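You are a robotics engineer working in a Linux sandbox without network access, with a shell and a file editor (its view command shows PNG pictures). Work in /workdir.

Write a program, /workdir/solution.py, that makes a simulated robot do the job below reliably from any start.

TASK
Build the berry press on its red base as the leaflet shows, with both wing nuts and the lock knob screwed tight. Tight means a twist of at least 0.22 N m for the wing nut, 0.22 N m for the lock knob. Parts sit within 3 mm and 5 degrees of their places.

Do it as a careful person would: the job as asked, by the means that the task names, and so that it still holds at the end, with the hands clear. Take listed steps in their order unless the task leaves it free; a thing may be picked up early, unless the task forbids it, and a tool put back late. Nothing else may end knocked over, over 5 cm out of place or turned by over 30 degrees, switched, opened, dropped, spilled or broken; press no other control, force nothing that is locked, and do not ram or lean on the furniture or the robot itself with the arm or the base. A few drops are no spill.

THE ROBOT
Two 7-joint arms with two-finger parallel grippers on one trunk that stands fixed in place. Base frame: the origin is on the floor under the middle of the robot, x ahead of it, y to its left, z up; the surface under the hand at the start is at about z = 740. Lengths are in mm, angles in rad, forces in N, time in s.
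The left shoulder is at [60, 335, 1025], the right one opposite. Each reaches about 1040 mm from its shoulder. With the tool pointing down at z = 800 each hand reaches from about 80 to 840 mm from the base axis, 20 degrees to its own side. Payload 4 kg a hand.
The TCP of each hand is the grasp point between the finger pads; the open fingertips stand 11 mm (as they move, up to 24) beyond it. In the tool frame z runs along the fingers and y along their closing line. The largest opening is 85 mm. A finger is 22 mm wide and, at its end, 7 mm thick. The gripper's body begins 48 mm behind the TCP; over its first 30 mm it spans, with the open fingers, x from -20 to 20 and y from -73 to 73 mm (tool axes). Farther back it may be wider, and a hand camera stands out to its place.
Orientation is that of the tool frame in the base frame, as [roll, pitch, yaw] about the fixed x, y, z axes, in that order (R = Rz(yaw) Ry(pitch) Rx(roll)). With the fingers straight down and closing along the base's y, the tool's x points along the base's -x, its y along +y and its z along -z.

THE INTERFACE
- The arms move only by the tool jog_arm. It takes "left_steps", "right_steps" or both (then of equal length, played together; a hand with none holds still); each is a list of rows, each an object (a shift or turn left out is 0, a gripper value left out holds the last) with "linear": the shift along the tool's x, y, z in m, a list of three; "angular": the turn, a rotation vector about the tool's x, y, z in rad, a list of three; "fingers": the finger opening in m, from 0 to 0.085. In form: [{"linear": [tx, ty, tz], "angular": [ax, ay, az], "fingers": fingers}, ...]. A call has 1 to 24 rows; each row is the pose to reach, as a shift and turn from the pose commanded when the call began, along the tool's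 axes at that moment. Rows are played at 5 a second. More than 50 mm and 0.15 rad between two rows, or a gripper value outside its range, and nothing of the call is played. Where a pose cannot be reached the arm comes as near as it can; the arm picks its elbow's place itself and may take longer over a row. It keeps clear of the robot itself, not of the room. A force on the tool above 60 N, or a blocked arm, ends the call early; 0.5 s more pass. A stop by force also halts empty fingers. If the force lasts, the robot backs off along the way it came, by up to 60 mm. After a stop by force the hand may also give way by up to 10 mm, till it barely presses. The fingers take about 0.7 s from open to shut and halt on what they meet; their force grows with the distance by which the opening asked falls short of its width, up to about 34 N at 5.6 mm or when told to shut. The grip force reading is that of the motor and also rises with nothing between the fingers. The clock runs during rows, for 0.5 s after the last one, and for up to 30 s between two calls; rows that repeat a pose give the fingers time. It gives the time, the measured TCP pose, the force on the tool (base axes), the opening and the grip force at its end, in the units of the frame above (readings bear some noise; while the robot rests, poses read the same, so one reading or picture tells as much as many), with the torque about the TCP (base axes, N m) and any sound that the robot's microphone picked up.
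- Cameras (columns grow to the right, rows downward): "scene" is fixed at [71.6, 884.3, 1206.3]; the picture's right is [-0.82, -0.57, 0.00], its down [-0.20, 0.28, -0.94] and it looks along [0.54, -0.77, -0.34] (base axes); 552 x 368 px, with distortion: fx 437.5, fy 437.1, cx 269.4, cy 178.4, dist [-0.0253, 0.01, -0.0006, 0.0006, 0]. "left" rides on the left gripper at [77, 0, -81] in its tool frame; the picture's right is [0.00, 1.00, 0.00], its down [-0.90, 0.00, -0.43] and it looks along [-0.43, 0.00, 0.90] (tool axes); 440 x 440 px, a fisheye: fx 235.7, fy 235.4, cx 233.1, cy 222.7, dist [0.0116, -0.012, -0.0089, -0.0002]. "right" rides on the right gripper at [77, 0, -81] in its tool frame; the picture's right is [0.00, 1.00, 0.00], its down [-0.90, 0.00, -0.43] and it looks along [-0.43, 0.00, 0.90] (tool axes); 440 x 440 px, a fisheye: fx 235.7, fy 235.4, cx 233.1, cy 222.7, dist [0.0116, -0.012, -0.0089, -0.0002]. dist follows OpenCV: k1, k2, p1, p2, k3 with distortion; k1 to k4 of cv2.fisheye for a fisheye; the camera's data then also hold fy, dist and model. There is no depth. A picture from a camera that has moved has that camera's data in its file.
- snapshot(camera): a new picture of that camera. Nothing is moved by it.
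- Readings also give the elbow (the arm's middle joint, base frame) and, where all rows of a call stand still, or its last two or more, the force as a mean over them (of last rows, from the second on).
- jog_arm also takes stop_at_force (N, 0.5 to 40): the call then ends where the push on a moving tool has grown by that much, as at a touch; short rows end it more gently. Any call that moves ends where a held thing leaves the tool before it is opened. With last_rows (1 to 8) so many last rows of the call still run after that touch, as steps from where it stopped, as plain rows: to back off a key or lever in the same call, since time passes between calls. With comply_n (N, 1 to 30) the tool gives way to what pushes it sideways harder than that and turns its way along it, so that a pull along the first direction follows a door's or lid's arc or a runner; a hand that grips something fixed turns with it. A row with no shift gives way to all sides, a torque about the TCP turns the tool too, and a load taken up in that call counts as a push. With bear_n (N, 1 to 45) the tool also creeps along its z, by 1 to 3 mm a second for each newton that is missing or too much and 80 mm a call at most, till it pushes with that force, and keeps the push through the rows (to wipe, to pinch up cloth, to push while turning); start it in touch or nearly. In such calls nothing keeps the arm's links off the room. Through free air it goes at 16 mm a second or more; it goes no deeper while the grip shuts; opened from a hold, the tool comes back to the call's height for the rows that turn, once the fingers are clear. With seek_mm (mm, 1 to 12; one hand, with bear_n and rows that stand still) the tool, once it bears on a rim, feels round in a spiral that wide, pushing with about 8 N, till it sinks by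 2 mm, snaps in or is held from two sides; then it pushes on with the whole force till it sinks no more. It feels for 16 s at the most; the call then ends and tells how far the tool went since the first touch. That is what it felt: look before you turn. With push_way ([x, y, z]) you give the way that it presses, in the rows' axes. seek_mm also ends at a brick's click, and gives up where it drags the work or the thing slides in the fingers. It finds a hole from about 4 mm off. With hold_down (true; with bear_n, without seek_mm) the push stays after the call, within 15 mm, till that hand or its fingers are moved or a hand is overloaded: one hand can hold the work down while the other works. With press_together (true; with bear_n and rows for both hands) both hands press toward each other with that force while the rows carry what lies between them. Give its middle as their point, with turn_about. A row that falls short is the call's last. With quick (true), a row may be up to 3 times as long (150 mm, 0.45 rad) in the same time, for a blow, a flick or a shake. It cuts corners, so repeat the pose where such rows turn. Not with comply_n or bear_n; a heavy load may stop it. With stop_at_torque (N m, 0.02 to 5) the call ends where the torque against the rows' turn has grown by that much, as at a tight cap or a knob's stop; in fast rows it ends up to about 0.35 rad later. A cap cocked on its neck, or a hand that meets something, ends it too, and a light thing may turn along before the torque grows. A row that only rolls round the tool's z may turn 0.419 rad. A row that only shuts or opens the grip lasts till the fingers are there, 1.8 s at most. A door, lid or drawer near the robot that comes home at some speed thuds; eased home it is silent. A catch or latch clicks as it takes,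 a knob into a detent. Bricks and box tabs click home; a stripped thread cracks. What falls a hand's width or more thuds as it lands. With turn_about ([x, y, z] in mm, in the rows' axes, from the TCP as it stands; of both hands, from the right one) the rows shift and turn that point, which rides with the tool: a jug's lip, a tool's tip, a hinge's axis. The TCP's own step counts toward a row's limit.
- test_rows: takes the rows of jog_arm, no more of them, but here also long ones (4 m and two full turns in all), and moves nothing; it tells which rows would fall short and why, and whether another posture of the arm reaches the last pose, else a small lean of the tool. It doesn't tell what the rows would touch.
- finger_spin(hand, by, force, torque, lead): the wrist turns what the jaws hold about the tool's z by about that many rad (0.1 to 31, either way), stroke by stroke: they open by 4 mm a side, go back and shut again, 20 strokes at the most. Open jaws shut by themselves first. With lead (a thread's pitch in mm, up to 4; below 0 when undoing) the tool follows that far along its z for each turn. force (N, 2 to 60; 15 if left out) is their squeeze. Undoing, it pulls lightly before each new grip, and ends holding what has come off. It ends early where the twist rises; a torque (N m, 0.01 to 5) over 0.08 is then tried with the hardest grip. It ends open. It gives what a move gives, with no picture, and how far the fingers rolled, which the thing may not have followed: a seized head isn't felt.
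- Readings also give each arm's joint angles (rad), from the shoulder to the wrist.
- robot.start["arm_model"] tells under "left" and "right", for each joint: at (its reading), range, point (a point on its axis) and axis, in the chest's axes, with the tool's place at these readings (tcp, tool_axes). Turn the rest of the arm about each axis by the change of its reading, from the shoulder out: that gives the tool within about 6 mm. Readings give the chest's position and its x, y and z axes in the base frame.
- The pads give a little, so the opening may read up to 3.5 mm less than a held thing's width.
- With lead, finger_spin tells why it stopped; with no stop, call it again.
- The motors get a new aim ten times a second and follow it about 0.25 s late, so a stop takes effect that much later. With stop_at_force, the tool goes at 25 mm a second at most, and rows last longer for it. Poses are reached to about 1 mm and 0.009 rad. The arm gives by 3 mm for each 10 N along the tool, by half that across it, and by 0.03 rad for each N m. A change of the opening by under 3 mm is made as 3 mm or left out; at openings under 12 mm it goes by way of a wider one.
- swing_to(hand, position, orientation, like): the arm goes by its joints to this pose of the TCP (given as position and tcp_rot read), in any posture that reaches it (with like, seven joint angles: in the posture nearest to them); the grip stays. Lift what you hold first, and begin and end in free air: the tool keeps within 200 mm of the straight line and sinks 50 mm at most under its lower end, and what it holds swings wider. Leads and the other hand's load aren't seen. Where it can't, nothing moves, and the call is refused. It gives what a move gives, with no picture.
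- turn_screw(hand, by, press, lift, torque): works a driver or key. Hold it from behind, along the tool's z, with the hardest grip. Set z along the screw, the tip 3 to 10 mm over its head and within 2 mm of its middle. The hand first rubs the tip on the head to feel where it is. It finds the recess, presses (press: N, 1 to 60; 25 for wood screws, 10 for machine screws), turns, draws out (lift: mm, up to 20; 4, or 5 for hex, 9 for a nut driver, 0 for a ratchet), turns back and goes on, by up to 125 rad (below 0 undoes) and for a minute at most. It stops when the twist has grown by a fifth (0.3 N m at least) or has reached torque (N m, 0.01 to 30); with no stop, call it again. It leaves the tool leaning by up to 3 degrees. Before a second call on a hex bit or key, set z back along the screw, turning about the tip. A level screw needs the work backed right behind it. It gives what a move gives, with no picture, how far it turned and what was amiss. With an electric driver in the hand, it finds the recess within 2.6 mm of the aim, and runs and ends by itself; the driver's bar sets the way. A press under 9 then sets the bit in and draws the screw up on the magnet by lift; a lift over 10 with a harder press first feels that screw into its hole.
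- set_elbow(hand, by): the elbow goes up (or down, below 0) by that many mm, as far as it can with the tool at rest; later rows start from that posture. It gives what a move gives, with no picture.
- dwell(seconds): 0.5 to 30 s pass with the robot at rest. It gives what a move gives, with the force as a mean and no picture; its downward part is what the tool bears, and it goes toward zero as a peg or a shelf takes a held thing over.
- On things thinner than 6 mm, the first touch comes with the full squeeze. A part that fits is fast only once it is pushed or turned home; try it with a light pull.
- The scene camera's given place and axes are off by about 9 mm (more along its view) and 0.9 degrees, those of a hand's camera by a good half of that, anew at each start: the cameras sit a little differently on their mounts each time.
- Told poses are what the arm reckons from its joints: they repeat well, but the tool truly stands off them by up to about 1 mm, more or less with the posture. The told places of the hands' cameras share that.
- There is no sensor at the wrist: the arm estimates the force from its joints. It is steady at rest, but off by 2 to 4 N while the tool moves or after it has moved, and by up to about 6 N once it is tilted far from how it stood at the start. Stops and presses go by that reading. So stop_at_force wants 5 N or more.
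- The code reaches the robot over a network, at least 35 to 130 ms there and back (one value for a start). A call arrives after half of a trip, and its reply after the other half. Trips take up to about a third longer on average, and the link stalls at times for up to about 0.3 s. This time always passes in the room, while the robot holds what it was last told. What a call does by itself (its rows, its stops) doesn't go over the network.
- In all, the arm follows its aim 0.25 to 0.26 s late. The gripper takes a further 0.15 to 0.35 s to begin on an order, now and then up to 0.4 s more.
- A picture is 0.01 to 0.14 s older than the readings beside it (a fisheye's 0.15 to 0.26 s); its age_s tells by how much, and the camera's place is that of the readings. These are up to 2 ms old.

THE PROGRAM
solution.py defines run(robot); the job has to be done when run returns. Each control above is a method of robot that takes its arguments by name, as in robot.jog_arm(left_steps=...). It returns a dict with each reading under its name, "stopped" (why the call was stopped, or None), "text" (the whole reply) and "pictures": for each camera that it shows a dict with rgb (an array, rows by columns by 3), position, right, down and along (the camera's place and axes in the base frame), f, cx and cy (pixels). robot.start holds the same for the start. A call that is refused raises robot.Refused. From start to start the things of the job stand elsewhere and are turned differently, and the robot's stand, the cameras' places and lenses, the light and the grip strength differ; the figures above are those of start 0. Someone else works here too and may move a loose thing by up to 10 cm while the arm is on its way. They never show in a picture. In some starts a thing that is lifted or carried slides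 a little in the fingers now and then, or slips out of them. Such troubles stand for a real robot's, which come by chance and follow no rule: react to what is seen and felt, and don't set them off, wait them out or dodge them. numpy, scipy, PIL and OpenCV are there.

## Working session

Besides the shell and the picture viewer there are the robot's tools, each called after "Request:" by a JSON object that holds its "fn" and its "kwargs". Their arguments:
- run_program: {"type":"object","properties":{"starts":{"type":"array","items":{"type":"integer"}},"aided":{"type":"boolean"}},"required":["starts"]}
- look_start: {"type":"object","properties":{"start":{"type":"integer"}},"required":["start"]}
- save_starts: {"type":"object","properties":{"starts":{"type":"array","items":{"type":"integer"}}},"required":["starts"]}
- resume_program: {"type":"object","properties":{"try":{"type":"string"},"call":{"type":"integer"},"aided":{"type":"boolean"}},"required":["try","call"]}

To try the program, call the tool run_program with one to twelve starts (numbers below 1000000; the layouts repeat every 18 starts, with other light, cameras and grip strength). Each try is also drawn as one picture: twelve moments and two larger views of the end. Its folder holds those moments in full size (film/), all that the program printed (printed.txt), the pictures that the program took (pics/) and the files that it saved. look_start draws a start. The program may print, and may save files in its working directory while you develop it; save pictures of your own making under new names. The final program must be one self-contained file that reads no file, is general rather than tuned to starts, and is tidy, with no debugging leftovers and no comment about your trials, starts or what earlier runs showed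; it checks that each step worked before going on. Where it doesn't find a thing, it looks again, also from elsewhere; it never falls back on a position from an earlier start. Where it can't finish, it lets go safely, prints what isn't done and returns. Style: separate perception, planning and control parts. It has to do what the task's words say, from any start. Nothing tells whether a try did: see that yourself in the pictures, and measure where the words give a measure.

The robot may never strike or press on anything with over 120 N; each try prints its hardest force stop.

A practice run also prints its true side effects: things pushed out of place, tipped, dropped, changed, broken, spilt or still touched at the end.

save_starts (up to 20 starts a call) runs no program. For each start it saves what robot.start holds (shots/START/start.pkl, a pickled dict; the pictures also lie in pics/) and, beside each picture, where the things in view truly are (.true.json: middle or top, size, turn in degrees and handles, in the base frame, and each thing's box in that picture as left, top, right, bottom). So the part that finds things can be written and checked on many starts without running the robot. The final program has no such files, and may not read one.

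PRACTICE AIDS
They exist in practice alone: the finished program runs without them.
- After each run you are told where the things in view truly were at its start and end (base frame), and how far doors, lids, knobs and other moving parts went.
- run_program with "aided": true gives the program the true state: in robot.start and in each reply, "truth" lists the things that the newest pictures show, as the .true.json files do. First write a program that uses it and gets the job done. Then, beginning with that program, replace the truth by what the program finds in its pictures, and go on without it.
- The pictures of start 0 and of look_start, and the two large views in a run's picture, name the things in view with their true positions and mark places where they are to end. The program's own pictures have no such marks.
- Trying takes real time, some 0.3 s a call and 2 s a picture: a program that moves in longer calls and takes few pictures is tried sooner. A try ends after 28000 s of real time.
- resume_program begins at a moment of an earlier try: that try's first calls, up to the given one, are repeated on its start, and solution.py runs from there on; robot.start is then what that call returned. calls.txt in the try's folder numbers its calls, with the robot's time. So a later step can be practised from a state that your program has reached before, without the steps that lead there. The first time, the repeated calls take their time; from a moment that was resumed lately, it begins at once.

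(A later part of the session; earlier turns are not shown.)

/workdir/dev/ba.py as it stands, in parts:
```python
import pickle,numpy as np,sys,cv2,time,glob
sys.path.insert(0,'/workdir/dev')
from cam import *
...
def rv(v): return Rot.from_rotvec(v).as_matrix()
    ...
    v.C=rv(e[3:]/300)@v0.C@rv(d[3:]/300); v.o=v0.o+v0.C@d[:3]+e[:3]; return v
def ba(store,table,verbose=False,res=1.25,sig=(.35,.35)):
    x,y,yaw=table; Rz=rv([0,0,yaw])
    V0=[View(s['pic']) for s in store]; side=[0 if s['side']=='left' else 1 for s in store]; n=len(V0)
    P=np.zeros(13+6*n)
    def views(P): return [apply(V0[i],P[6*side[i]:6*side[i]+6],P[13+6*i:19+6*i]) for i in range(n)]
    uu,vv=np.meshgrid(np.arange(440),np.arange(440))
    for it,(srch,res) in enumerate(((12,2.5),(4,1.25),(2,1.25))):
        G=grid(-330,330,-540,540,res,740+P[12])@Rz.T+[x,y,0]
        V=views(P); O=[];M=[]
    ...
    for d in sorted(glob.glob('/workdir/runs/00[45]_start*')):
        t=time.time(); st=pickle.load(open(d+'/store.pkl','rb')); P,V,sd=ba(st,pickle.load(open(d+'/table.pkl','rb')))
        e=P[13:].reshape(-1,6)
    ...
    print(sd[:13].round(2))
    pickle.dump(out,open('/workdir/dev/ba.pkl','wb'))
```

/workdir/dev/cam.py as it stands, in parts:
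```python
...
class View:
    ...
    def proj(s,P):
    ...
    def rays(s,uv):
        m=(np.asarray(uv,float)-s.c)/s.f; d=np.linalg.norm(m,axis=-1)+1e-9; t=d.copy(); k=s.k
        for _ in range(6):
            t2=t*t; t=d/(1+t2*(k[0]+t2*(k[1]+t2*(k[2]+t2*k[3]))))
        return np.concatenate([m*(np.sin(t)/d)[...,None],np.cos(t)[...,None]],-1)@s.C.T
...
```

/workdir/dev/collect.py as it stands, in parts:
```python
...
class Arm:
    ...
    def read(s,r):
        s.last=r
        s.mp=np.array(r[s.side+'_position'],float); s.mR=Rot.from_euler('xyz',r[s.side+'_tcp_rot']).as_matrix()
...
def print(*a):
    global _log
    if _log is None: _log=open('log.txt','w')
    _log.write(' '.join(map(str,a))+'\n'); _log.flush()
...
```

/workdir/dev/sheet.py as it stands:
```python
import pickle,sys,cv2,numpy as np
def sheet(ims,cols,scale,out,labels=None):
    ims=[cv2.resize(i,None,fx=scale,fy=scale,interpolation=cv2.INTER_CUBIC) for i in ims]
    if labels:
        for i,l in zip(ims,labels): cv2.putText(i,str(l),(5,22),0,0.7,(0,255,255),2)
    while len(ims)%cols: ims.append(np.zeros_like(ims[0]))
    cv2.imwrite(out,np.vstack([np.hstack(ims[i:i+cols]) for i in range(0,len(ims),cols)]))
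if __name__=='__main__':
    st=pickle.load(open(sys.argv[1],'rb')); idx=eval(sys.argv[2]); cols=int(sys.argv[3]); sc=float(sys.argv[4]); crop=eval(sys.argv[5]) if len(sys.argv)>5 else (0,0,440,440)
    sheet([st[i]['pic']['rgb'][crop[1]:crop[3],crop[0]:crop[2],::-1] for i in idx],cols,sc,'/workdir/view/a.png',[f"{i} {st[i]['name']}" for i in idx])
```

View /workdir/view/a.png

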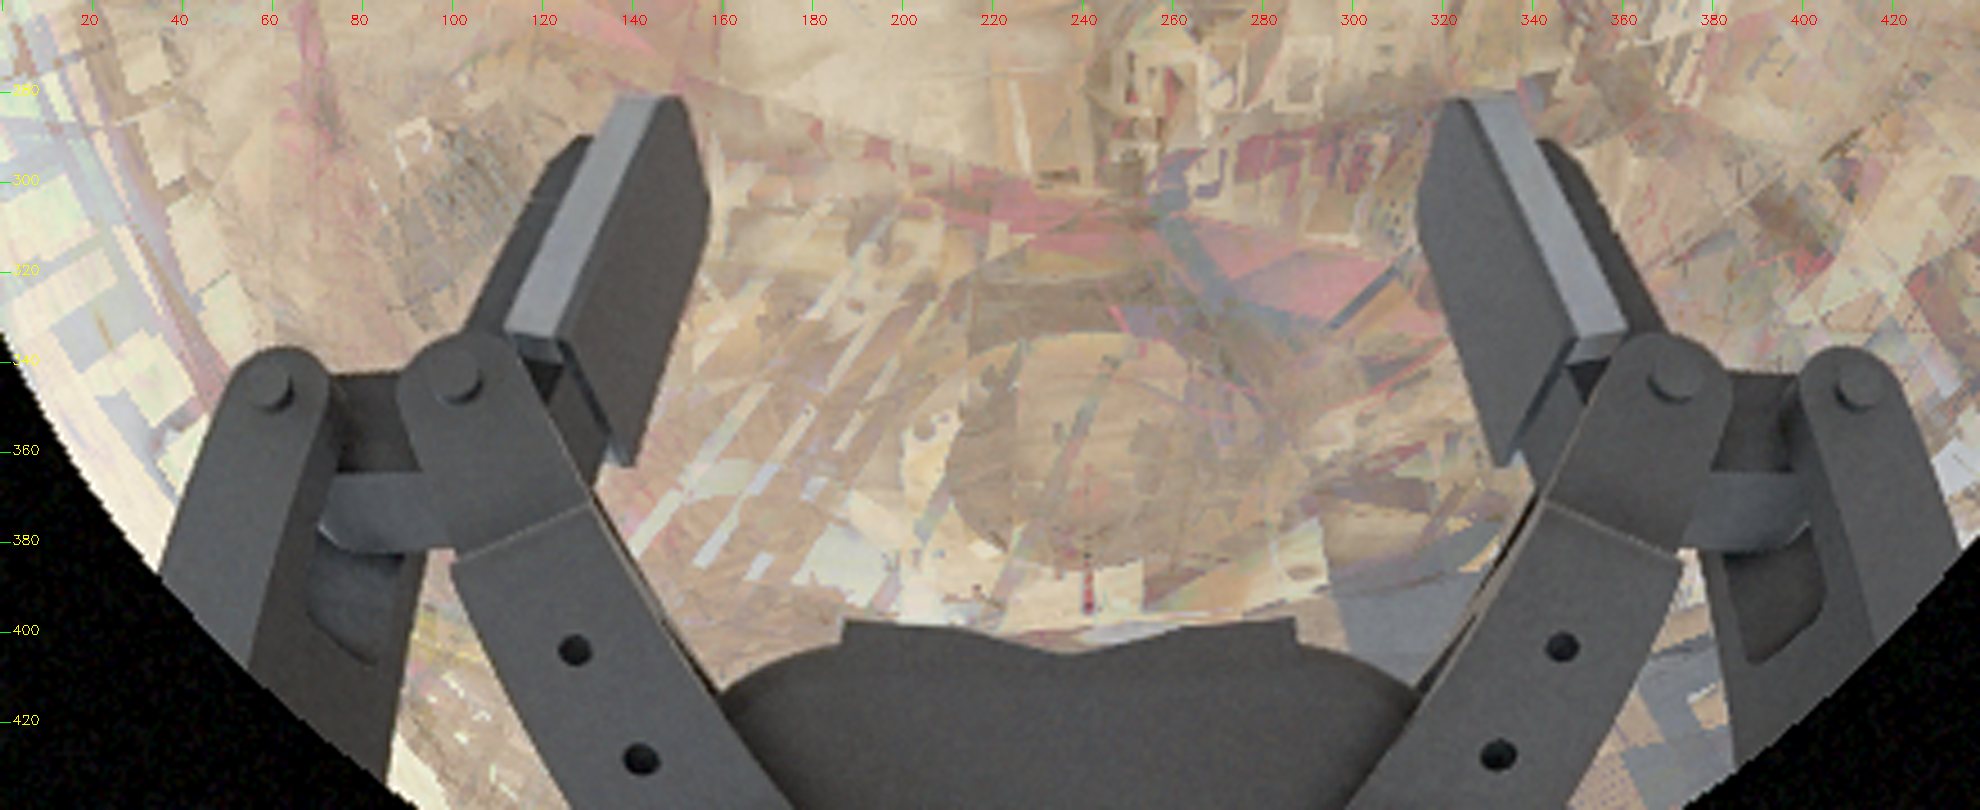

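```bash
cd /workdir; cat > dev/gripfit.py <<'E'
import pickle,numpy as np,sys,cv2
sys.path.insert(0,'/workdir/dev')
from cam import *
from ba import rv
from sheet import sheet
from scipy.optimize import least_squares
np.set_printoptions(suppress=True,linewidth=200,precision=2)
BA=pickle.load(open('/workdir/dev/ba.pkl','rb'))
cams=[]
for d,P in BA.items():
    st=pickle.load(open(d+'/store.pkl','rb'))
    for k,side in enumerate(('left','right')):
        ss=[s for s in st if s['side']==side]
        if len(ss)<5: continue
        g=np.array([s['pic']['rgb'].astype(np.float32).mean(2) for s in ss])
        cams.append(dict(name=d[-8:]+side,img=np.mean(np.sort(g,0)[len(g)//2:],0),d=P[6*k:6*k+6].copy(),pic=ss[0]['pic'],ss=ss))
s=cams[0]['ss'][3]; v=View(s['pic']); print('nominal',s['R'].T@(v.o-s['p']),s['R'].T@v.C)
Cs=np.mean([s['R'].T@View(s['pic']).C for c in cams for s in c['ss']],0); os_=np.mean([s['R'].T@(View(s['pic']).o-s['p']) for c in cams for s in c['ss']],0)
np.set_printoptions(precision=5); print(Cs,os_); np.set_printoptions(precision=2)
u,_,vt=np.linalg.svd(Cs); C0=u@vt; o0=os_
def view(c,d): return View(c['pic'],C0@rv(d[3:]/300),o0+C0@d[:3])
S=[((624,97),(662,96),11,11),((687,112),(707,192),7,-8),((704,245),(638,450),-11,-11),((613,105),(598,132),11,11),((538,178),(470,318),7,7),((338,373),(392,371),7,7),((222,392),(168,548),13,13),((272,347),(298,347),13,13),((606,522),(708,670),0,0),((458,585),(545,765),19,19),((424,565),(392,740),-13,-13),((738,680),(775,660),0,0),((785,657),(830,646),0,0),((853,620),(945,624),0,0),((978,630),(1050,652),0,0),((412,362),(440,342),19,19)]
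v=view(cams[0],cams[0]['d']); seg=[]
for a,b,xa,xb in S:
    e=[]
    for p,x in((a,xa),(b,xb)):
        r=v.rays(np.array([p[0]/4.5-.5,p[1]/4.5+259.5])); e.append(v.o+r*(x-v.o[0])/r[0])
    seg.append(e)
seg=np.array(seg); seg0=seg.copy()
T=np.array([.1,.5,.9])
def samples(seg):
    s2=np.concatenate([seg,seg*[1,-1,1]]); P=s2[:,None,0]+T[None,:,None]*(s2[:,None,1]-s2[:,None,0])
    return P.reshape(-1,3),np.repeat(s2[:,1]-s2[:,0],3,0)
def measure(c,v,seg,rng):
    P,D=samples(seg); uv=v.proj(P); t=v.proj(P+.01*D)-uv; t/=np.linalg.norm(t,axis=1)[:,None]; n=t[:,::-1]*[1,-1]
    o=np.arange(-rng-2,rng+2.01,.25); Q=uv[:,None,None]+n[:,None,None]*o[None,:,None,None]+t[:,None,None]*np.array([-1,0,1])[None,None,:,None]
    Q=Q.reshape(len(uv),-1,2).astype(np.float32)
    pr=cv2.remap(c['img'],Q[...,0],Q[...,1],cv2.INTER_CUBIC).reshape(len(uv),-1,3).mean(2)
    g=np.abs(pr[:,8:]-pr[:,:-8]); oo=o[4:-4]; k=g[:,4:-4].argmax(1)+4; i=np.arange(len(k))
    w=np.maximum(g-.5*g[i,k][:,None],0)*(abs(np.arange(g.shape[1])-k[:,None])<=8); d=(w*oo).sum(1)/(w.sum(1)+1e-6)
    ok=(g[i,k]>25)&(uv[:,1]<434)&(np.linalg.norm(uv-v.c,axis=1)<244)
    return uv+n*d[:,None],n,ok
D=np.array([c['d'] for c in cams]); D0=D.copy()
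for it,rng in enumerate((7,5,3,2,2)):
    M=[measure(c,view(c,d),seg,rng) for c,d in zip(cams,D)]
    def res(x):
        sg=x[:seg.size].reshape(seg.shape); dd=x[seg.size:].reshape(-1,6); P,_=samples(sg)
        r=[((view(c,d).proj(P)-m[0])*m[1]).sum(1)*m[2]/.25 for c,d,m in zip(cams,dd,M)]
        return np.concatenate(r+[(sg-seg0).ravel()/8,((dd-D0)/[1,1,1,.6,.6,.6]).ravel()])
    x=np.r_[seg.ravel(),D.ravel()]
    for k in range(4):
        r=res(x); 
        if k%2==0: J=np.column_stack([(res(x+1e-3*e)-r)/1e-3 for e in np.eye(len(x))])
        w=np.ones(len(r)); n=len(cams)*len(M[0][2]); w[:n]=1/(1+(r[:n]/(rng*1.))**2)
        x-=np.linalg.solve((J.T*w)@J,(J.T*w)@r)
    seg=x[:seg.size].reshape(seg.shape); D=x[seg.size:].reshape(-1,6)
    rr=r[:n][r[:n]!=0]*.25; print(it,'px mad',1.48*np.median(abs(rr)),'rms',rr.std(),'D-BA',(D-D0).mean(0),(D-D0).std(0),flush=True)
print(seg.reshape(-1,6)); R=r[:n].reshape(len(cams),2,-1,3)*.25; print(np.sqrt((R**2).mean((0,1,3))))
# silhouette only
E=[]
for c,d,m in zip(cams,D,M):
    P,_=samples(seg); s=least_squares(lambda d:((view(c,d).proj(P)-m[0])*m[1]).sum(1)*m[2],d,loss='cauchy',f_scale=.4); E.append(s.x)
E=np.array(E); print('sil-BA',(E-D0).mean(0),(E-D0).std(0)); print((E-D0)[:12])
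pickle.dump(dict(seg=seg,C0=C0,o0=o0,D={c['name']:d for c,d in zip(cams,D)}),open('/workdir/dev/grip.pkl','wb'))
E
OMP_NUM_THREADS=1 python3 dev/gripfit.py
```

```text
nominal [ 76.46   1.66 -82.1 ] [[-0.   -0.9  -0.43]
 [ 1.   -0.   -0.  ]
 [-0.   -0.43  0.9 ]]
[[ 0.00024 -0.90266 -0.43035]
 [ 1.       0.00021  0.00011]
 [-0.00001 -0.43035  0.90266]] [ 76.83858  -0.07813 -81.33866]
0 px mad 0.5294783103836183 rms 1.3541792495061782 D-BA [-0.74  0.09 -0.01 -0.01  0.41 -0.03] [0.27 0.61 0.66 0.81 0.27 0.59]
1 px mad 0.4219799715122453 rms 1.2418749869899914 D-BA [-0.79  0.04 -0.02 -0.    0.38 -0.1 ] [0.29 0.69 0.71 0.47 0.27 0.66]
2 px mad 0.35666947547905686 rms 0.9357672757757624 D-BA [-0.81  0.03  0.02  0.    0.44  0.09] [0.25 0.57 0.66 0.37 0.32 0.51]
3 px mad 0.23587639438381935 rms 1.63157480293514 D-BA [-0.8   0.01  0.02  0.    0.43  0.14] [0.24 0.58 0.66 0.34 0.14 0.48]
4 px mad 0.17883887222485778 rms 0.34370767623459314 D-BA [-0.79 -0.01  0.02  0.    0.46  0.19] [0.26 0.59 0.66 0.22 0.21 0.48]
[[  9.55 -43.43   8.19  10.42 -42.49   6.95]
 [  7.96 -41.13   6.32  -6.97 -43.57  12.77]
 [-12.76 -43.58   9.14 -15.15 -44.34 -24.53]
 [  9.24 -50.2    5.48   8.94 -50.46   0.13]
 [  4.99 -57.37  -1.1    4.68 -57.47 -25.43]
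 [  5.79 -59.66 -30.88   2.74 -52.26 -41.69]
 [  9.79 -74.32 -50.73   9.64 -72.79 -63.97]
 [ 10.79 -67.54 -36.13  25.62 -60.62 -40.74]
 [  7.36 -44.41 -31.41   7.86 -27.07 -51.69]
 [ 15.23 -29.2  -68.27  14.45 -25.95 -72.07]
 [-14.22 -63.29 -40.55 -14.72 -60.24 -66.44]
 [ 12.7  -26.33 -61.2    2.91 -21.65 -50.34]
 [  0.18 -20.57 -49.37   1.64 -16.25 -49.72]
 [ -0.27   3.08 -42.28  10.16  -5.53 -50.78]
 [  0.08  -7.03 -45.18   0.74  -8.48 -46.5 ]
 [  9.83 -44.55 -36.33   7.93 -42.6  -37.81]]
[0.13 0.14 0.12 0.11 0.16 0.01 0.29 0.37 0.64 0.48 0.14 0.2  0.15 0.15 0.   0.13]
sil-BA [-0.79 -0.02  0.08 -0.03  0.5   0.23] [0.29 0.61 0.68 0.35 0.31 0.53]
[[-0.64  0.07  0.15  0.33  0.09  0.55]
 [-0.65 -0.79  1.54 -0.8   0.21  0.8 ]
 [-0.62  0.12 -0.77 -0.23  0.26  0.7 ]
 [-1.   -0.7   0.64 -0.59  0.38  0.86]
 [-1.3  -0.25  0.77  0.41  1.25  0.95]
 [-0.45 -0.56 -0.93 -0.3   0.31  0.12]
 [-0.74  0.48 -0.08  0.28  0.46  0.56]
 [-0.78 -0.32 -0.04  0.07  0.05 -0.14]
 [-0.63  0.13  0.32 -0.05  0.18  0.  ]
 [-0.6   0.67 -0.75  0.23  0.56  0.7 ]
 [-0.49 -0.02  0.6   0.34  0.15  0.31]
 [-0.51  0.18 -0.49 -0.33  0.57  0.24]]
```

```bash
cd /workdir; python3 - <<'E'
import pickle,numpy as np,sys
sys.path.insert(0,'dev')
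from cam import *
from scipy.spatial.transform import Rotation as Rot
np.set_printoptions(suppress=True,linewidth=200,precision=2)
C0=pickle.load(open('dev/grip.pkl','rb'))['C0']
for d in ('004_start0','004_start1','005_start2'):
    st=pickle.load(open(f'runs/{d}/store.pkl','rb'))
    for side in('left','right'):
        X=np.array([np.r_[s['R'].T@(View(s['pic']).o-s['p']),1000*Rot.from_matrix(s['R'].T@View(s['pic']).C@C0.T).as_rotvec()] for s in st if s['side']==side])
        print(d,side,X.mean(0),X.std(0))
print(X)
E
```

```text
004_start0 left [ 76.52   0.76 -82.07  -0.05   0.6    2.29] [0.82 0.93 0.11 0.67 0.97 0.6 ]
004_start0 right [ 76.74   0.29 -80.75   0.15   0.8    1.59] [0.35 0.4  0.16 0.95 1.08 0.79]
004_start1 left [ 76.52   0.57 -82.16  -0.54  -0.62   0.27] [0.71 0.66 0.12 1.03 1.01 0.79]
004_start1 right [ 76.72   0.16 -80.71  -0.51  -0.58   0.25] [0.34 0.35 0.27 1.05 1.02 0.68]
005_start2 left [ 77.66  -0.04 -81.38   0.97  -0.07  -1.17] [0.92 0.75 0.12 0.79 0.63 0.43]
005_start2 right [ 76.85  -0.13 -80.63   1.23   0.3   -1.41] [0.24 0.2  0.18 1.15 0.82 0.43]
[[ 76.6    0.19 -80.8   -1.09  -0.2   -0.76]
 [ 76.79  -0.15 -80.64   2.83  -0.37  -2.22]
 [ 76.97  -0.16 -80.74   0.75   1.06  -1.52]
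 [ 76.93  -0.16 -80.75   1.95   1.08  -1.79]
 [ 76.91  -0.49 -80.81   1.82   1.27  -1.32]
 [ 76.7   -0.07 -80.21   1.14   1.03  -0.87]
 [ 76.97  -0.31 -80.45   2.5   -0.73  -1.6 ]
 [ 76.45  -0.18 -80.63   1.07  -0.97  -1.48]
 [ 77.33   0.13 -80.62   0.12   0.55  -1.16]]
```

```bash
cd /workdir; cat > dev/ba2.py <<'E'
import sys; sys.path.insert(0,'/workdir/dev')
from ba import *
import copy
np.set_printoptions(suppress=True,linewidth=200,precision=2)
g=pickle.load(open('/workdir/dev/grip.pkl','rb')); C0,o0=g['C0'],g['o0']
for d in ('004_start0','004_start1','005_start2','005_start8','005_start11'):
    st=pickle.load(open(f'/workdir/runs/{d}/store.pkl','rb')); tb=pickle.load(open(f'/workdir/runs/{d}/table.pkl','rb'))
    for mode in ('cam','cam-.5','tcp'):
        s2=copy.deepcopy(st)
        for s in s2:
            p=s['pic']
            if mode=='tcp':
                C=s['R']@C0; p['position']=s['p']+s['R']@o0; p['right'],p['down'],p['along']=C.T
            if mode=='cam-.5': p['cx']-=.5; p['cy']-=.5
        P,V,sd=ba(s2,tb,sig=(1.5,1.5)); e=P[13:].reshape(-1,6)
        print(d,mode,P[:12],e.std(0),flush=True)
E
OMP_NUM_THREADS=1 python3 dev/ba2.py
```

```text
004_start0 cam [-0.41 -6.86  0.24  0.95 -1.84 -1.3  -1.63  1.68  6.83  0.14  1.54 -1.15] [0.41 0.37 0.49 0.33 0.31 0.31]
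004_start0 cam-.5 [-0.42 -6.75  0.31  1.74 -2.47 -1.42 -1.62  1.79  6.94  0.87  0.87 -1.04] [0.44 0.4  0.52 0.34 0.31 0.36]
004_start0 tcp [ 0.07 -6.33 -0.39  1.21 -2.19 -0.47 -1.65  1.3   7.15  0.32  1.36 -0.53] [0.37 0.32 0.41 0.37 0.39 0.39]
004_start1 cam [ 2.71  2.69  0.04  2.38 -0.65 -4.   -1.1  -0.64  3.68 -2.13  0.25 -1.7 ] [0.47 0.33 0.4  0.24 0.34 0.18]
004_start1 cam-.5 [ 2.63  2.86  0.08  3.09 -1.26 -4.28 -1.28 -0.65  3.85 -1.44 -0.37 -1.67] [0.53 0.43 0.41 0.32 0.36 0.25]
004_start1 tcp [ 2.83  2.96 -0.8   2.18 -0.58 -3.68 -1.07 -1.08  4.27 -2.2   0.29 -1.4 ] [0.41 0.29 0.37 0.28 0.39 0.33]
005_start2 cam [-2.27 -2.65 -3.78  0.2  -0.7   0.62  0.35  2.58 -4.81  2.24 -2.24  1.02] [0.61 0.4  0.38 0.22 0.39 0.22]
005_start2 cam-.5 [-2.29 -2.66 -3.64  0.84 -1.34  0.5   0.31  2.72 -4.57  3.   -2.9   1.06] [0.57 0.4  0.35 0.29 0.37 0.26]
005_start2 tcp [-2.21 -2.85 -4.33  0.16 -0.74 -0.07  0.28  2.55 -4.52  2.27 -2.32  0.24] [0.48 0.38 0.35 0.27 0.45 0.28]
005_start8 cam [-0.24 -0.03  3.44  2.49 -2.16 -0.88  2.2   5.6   0.71  3.82  1.1  -1.56] [0.54 0.5  0.4  0.22 0.35 0.24]
005_start8 cam-.5 [-0.16 -0.09  3.74  3.14 -2.73 -1.09  2.17  5.52  1.1   4.48  0.41 -1.56] [0.63 0.57 0.41 0.27 0.4  0.28]
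005_start8 tcp [-0.21  0.35  3.07  2.58 -2.16 -0.71  2.33  5.41  1.78  3.73  1.08 -1.42] [0.44 0.44 0.38 0.29 0.4  0.24]
005_start11 cam [ 0.77  1.51 -1.01  1.11 -2.46  0.94  3.99  1.73  0.42  1.92  0.88 -0.72] [0.53 0.49 0.32 0.33 0.32 0.52]
005_start11 cam-.5 [ 0.7   1.55 -0.87  1.79 -3.05  0.74  3.85  1.67  0.57  2.57  0.27 -0.7 ] [0.54 0.5  0.32 0.36 0.31 0.55]
005_start11 tcp [ 0.63  1.41 -1.42  1.22 -2.48  0.66  3.97  1.68  0.81  2.02  0.81 -0.75] [0.33 0.43 0.35 0.24 0.31 0.63]
```

```bash
cd /workdir; python3 - <<'E'
s=open('dev/ba.py').read()
s=s.replace("st=pickle.load(open(d+'/store.pkl','rb')); P,V,sd=ba(st,","""st=pickle.load(open(d+'/store.pkl','rb')); C0=np.array([[0,-.90266,-.43035],[1,0,0],[0,-.43035,.90266]])
        for s in st:
            p=s['pic']; C=(s['R']@C0+np.column_stack([p['right'],p['down'],p['along']]))/2; p['position']=s['p']+s['R']@[77,0,-81]; p['right'],p['down'],p['along']=C.T
        P,V,sd=ba(st,""").replace("sig=(.35,.35)","sig=(.5,.4)")
open('dev/ba.py','w').write(s)
s=open('dev/gripfit.py').read()
s=s.replace("u,_,vt=np.linalg.svd(Cs); C0=u@vt; o0=os_","u,_,vt=np.linalg.svd([[0,-.90266,-.43035],[1,0,0],[0,-.43035,.90266]]); C0=u@vt; o0=np.array([77.,0,-81])")
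a=s.index('S=[(('); b=s.index('\n',a)
s=s[:a]+"S=[((628,97),(660,96),11,11),((688,115),(707,192),7,-8),((704,245),(640,445),-11,-11),((611,108),(600,128),11,11),((536,182),(472,314),5,5),((342,373),(388,371),5,5),((222,392),(176,525),11,11),((279,347),(293,347),11,11),((612,530),(700,660),5,5),((460,590),(530,735),17,17),((423,570),(395,725),-13,-13),((742,677),(770,662),0,0),((788,656),(828,646),0,0),((857,620),(942,624),0,0),((982,631),(1046,651),0,0)]"+s[b:]
s=s.replace("return np.concatenate(r+[(sg-seg0).ravel()/8,","return np.concatenate(r+[(sg-seg0).ravel()/4,((vref.proj(sg)-uv0)*tan0).sum(-1).ravel()*3,")
s=s.replace("T=np.array([.1,.5,.9])","T=np.array([.1,.5,.9]); vref=v; uv0=v.proj(seg); tan0=uv0[:,1]-uv0[:,0]; tan0=(tan0/np.linalg.norm(tan0,axis=1)[:,None])[:,None]")
s=s.replace("(7,5,3,2,2)","(7,5,3,2,2,1.5)").replace("/[1,1,1,.6,.6,.6]","/[3,.7,.7,.4,.4,.4]")
open('dev/gripfit.py','w').write(s)
E
OMP_NUM_THREADS=1 python3 dev/ba.py >/dev/null; OMP_NUM_THREADS=1 python3 dev/gripfit.py | tail -32
```

```text
3 px mad 0.13198665723321848 rms 0.3354487273584136 D-BA [-0.83  0.04  0.   -0.    0.36  0.09] [0.22 0.31 0.54 0.15 0.15 0.39]
4 px mad 0.1318443905649712 rms 0.3357259158747217 D-BA [-0.83  0.04  0.01 -0.    0.36  0.09] [0.22 0.31 0.54 0.15 0.15 0.39]
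5 px mad 0.1293365819184019 rms 0.30840917902884113 D-BA [-0.83  0.04  0.01 -0.    0.35  0.09] [0.22 0.31 0.54 0.14 0.15 0.39]
[[  8.98 -48.67   9.74   8.61 -44.75   9.78]
 [  3.08 -43.3   12.18  -9.84 -43.47  12.43]
 [-13.01 -43.48   6.42 -12.99 -43.43 -23.51]
 [  9.33 -44.89   3.1    9.29 -44.91  -0.3 ]
 [  5.07 -57.07  -3.06   5.46 -56.9  -22.69]
 [  5.55 -66.94 -32.54   5.6  -62.05 -30.77]
 [ 10.42 -74.77 -42.83  10.76 -72.39 -58.59]
 [ 10.6  -71.14 -34.5   10.65 -69.44 -34.16]
 [  2.26 -35.7  -41.24   3.31 -25.98 -52.66]
 [ 15.65 -39.83 -55.76  15.79 -31.72 -65.22]
 [-13.4  -62.26 -44.49 -13.51 -59.91 -63.26]
 [  6.24 -22.41 -53.11   6.42 -20.51 -51.61]
 [  6.26 -19.08 -50.66   6.1  -16.32 -49.43]
 [  8.55 -13.67 -48.18   8.63  -7.7  -48.24]
 [  8.64  -4.81 -49.1    8.74  -0.34 -50.33]]
[0.2  0.17 0.15 0.08 0.1  0.09 0.25 0.09 1.03 0.21 0.18 0.1  0.11 0.12 0.09]
sil-BA [-0.87  0.04  0.    0.01  0.46  0.06] [0.24 0.34 0.55 0.29 0.22 0.46]
[[-1.04 -0.4   1.04 -0.12  0.17  0.16]
 [-0.59 -0.2   1.14 -0.4   0.21  0.62]
 [-0.74 -0.16  0.07 -0.09  0.37  0.4 ]
 [-1.   -0.13  0.02  0.01  0.34  0.39]
 [-1.18  0.23  0.73  0.25  0.54  0.96]
 [-0.7  -0.66 -0.08 -0.68  0.29 -0.14]
 [-0.58  0.57 -0.31  0.46  0.14  0.41]
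 [-0.79 -0.26  0.27 -0.15  0.15 -0.18]
 [-0.72  0.03 -0.04 -0.38  0.31  0.23]
 [-0.86  0.23 -0.55  0.37  0.49  0.19]
 [-0.84  0.16 -0.65  0.25  0.39 -0.16]
 [-0.36  0.15 -0.4  -0.44  0.37  0.19]]
```

```bash
cd /workdir; ls; ls dev runs; cat dev/base.py; cat dev/cam.py
```

```text
dev
pics
runs
shots
solution.py
start0
view
dev:
ba.pkl
ba.py
ba2.py
base.py
cam.py
collect.py
grip.pkl
gripfit.py
sheet.py
tablefind.py

runs:
002_start0
003_start0
004_start0
004_start1
004_start10
004_start6
005_start11
005_start12
005_start14
005_start15
005_start16
005_start17
005_start2
005_start3
005_start5
005_start7
005_start8
005_start9
import numpy as np, cv2, time, pickle, json
from scipy.spatial.transform import Rotation as Rot
def unit(v):
    v=np.asarray(v,float); return v/np.linalg.norm(v)
def frame(z,x):
    z=unit(z); x=np.asarray(x,float); x=unit(x-z*(x@z)); return np.column_stack([x,np.cross(z,x),z])
def down(yaw=0):
    return Rot.from_euler('z',yaw).as_matrix()@np.diag([-1.,1,-1])
CAM_P=np.array([77.,0,-81]); CAM_A=unit([-0.43,0,0.9028])
class Arm:
    def __init__(s,robot,side):
        s.robot=robot; s.side=side; s.read(robot.start); s.p=s.mp.copy(); s.R=s.mR.copy()
    def read(s,r):
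        s.last=r
        s.mp=np.array(r[s.side+'_position'],float); s.mR=Rot.from_euler('xyz',r[s.side+'_tcp_rot']).as_matrix()
    def rows(s,poses,f=None):
        out=[]
        for p,R in poses:
            row={'linear':list(map(float,s.R.T@(p-s.p)/1000)),'angular':list(map(float,Rot.from_matrix(s.R.T@R).as_rotvec()))}
            if f is not None: row['fingers']=f/1000
            out.append(row)
        return out
    def go(s,p,R=None,f=None,step=45,ang=0.14,**kw):
        p=np.array(p,float); R=s.R if R is None else R
        rv=Rot.from_matrix(s.R.T@R).as_rotvec()
        n=int(max(1,np.ceil(np.linalg.norm(p-s.p)/step),np.ceil(np.linalg.norm(rv)/ang)))
        poses=[(s.p+(p-s.p)*k/n,s.R@Rot.from_rotvec(rv*k/n).as_matrix()) for k in range(1,n+1)]
        for i in range(0,n,24):
            ch=poses[i:i+24]
            r=s.robot.jog_arm(**{s.side+'_steps':s.rows(ch,f)},**kw)
            s.read(r); s.p,s.R=ch[-1]
            if r['stopped']:
                print('stopped',r['stopped']); s.p=s.mp.copy(); s.R=s.mR.copy(); break
        return r
    def swing(s,p,R,**kw):
        r=s.robot.swing_to(hand=s.side,position=list(map(float,p)),orientation=list(map(float,Rot.from_matrix(R).as_euler('xyz'))),**kw)
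        s.read(r); s.p=np.array(p,float); s.R=R; return r
    def campose(s,cam,target,up):
        a=unit(np.array(target,float)-cam); u=np.array(up,float); d=-unit(u-a*(u@a)); r=np.cross(d,a)
        Ct=np.column_stack([[0,1,0],np.cross(CAM_A,[0,1,0]),CAM_A])
        R=np.column_stack([r,d,a])@Ct.T
        return np.array(cam,float)-R@CAM_P,R
def rodr(a,th):
    K=np.array([[0,-a[2],a[1]],[a[2],0,-a[0]],[-a[1],a[0],0]])
    return np.eye(3)+np.sin(th)[:,None,None]*K+(1-np.cos(th))[:,None,None]*(K@K)
class Kin:
    def __init__(s,start,side):
        m=start['arm_model'][side]; C=np.array(start['chest axes'],float).T; c=np.array(start['chest position'],float)
        s.q0=np.array(m['at']); s.lim=np.array(m['range']); s.pt=np.array(m['point'])@C.T+c
        s.ax=np.array([unit(a) for a in m['axis']])@C.T; s.tcp=C@m['tcp']+c
        u,_,vt=np.linalg.svd(C@np.array(m['tool_axes']).T); s.R0=u@vt
    def fk(s,q):
        q=np.atleast_2d(q); n=len(q); R=np.tile(np.eye(3),(n,1,1)); t=np.zeros((n,3)); P=np.zeros((n,7,3)); A=np.zeros((n,7,3))
        for i in range(7):
            P[:,i]=R@s.pt[i]+t; A[:,i]=R@s.ax[i]
            R=R@rodr(s.ax[i],q[:,i]-s.q0[i]); t=P[:,i]-R@s.pt[i]
        return R@s.tcp+t,R@s.R0,P,A
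    def ik(s,p,R,q,iters=40):
        q=np.array(np.broadcast_to(q,(len(p),7)))
        for _ in range(iters):
            tp,tR,P,A=s.fk(q)
            e=np.hstack([(p-tp)/300,Rot.from_matrix(R@tR.transpose(0,2,1)).as_rotvec()])
            J=np.concatenate([np.cross(A,tp[:,None]-P)/300,A],2).transpose(0,2,1)
            dq=(J.transpose(0,2,1)@np.linalg.solve(J@J.transpose(0,2,1)+0.002*np.eye(6),e[...,None]))[...,0]
            dq*=np.minimum(1,0.4/np.maximum(1e-9,np.abs(dq).max(1)))[:,None]
            q=np.clip(q+dq,s.lim[:,0]+.03,s.lim[:,1]-.03)
        return q,np.linalg.norm(e,axis=1)
def save_pic(r,arm,name,store):
    pic=r['pictures'][arm.side]; store.append(dict(name=name,side=arm.side,pic=pic,p=arm.mp.copy(),R=arm.mR.copy(),q=arm.last[arm.side+'_joint angles'],w=arm.last[arm.side+'_gripper_width'],truth=r.get('truth')))
import numpy as np, cv2
class View:
    def __init__(s,pic,C=None,o=None):
        s.rgb=pic['rgb']; s.f=np.array([pic['f'],pic['fy']]); s.c=np.array([pic['cx'],pic['cy']]); s.k=np.array(pic['dist']); s.fish=pic['model']=='fisheye'
        if C is None:
            u,_,vt=np.linalg.svd(np.column_stack([pic['right'],pic['down'],pic['along']])); C=u@vt; o=np.array(pic['position'],float)
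        s.C=C; s.o=o
    def proj(s,P):
        X=(np.asarray(P)-s.o)@s.C
        r=np.hypot(X[...,0],X[...,1])+1e-9
        if s.fish:
            t=np.arctan2(r,X[...,2]); t2=np.minimum(t,1.2)**2; k=s.k
            d=t*(1+t2*(k[0]+t2*(k[1]+t2*(k[2]+t2*k[3]))))
            return X[...,:2]*(d/r)[...,None]*s.f+s.c
        z=np.maximum(X[...,2],1e-3); x=X[...,0]/z; y=X[...,1]/z; r2=np.minimum(x*x+y*y,2); k=s.k
        g=1+r2*(k[0]+r2*(k[1]+r2*k[4]))
        return np.stack([x*g+2*k[2]*x*y+k[3]*(r2+2*x*x),y*g+k[2]*(r2+2*y*y)+2*k[3]*x*y],-1)*s.f+s.c
    def rays(s,uv):
        m=(np.asarray(uv,float)-s.c)/s.f; d=np.linalg.norm(m,axis=-1)+1e-9; t=d.copy(); k=s.k
        for _ in range(6):
            t2=t*t; t=d/(1+t2*(k[0]+t2*(k[1]+t2*(k[2]+t2*k[3]))))
        return np.concatenate([m*(np.sin(t)/d)[...,None],np.cos(t)[...,None]],-1)@s.C.T
    def warp(s,P,img=None):
        uv=s.proj(P).astype(np.float32)
        return cv2.remap(s.rgb if img is None else img,uv[...,0],uv[...,1],cv2.INTER_LINEAR)
def grid(x0,x1,y0,y1,res,z=740):
    xs=np.arange(x1,x0,-res); ys=np.arange(y1,y0,-res)
    X,Y=np.meshgrid(xs,ys,indexing='ij'); return np.stack([X,Y,np.full_like(X,z)],-1).astype(float)
```

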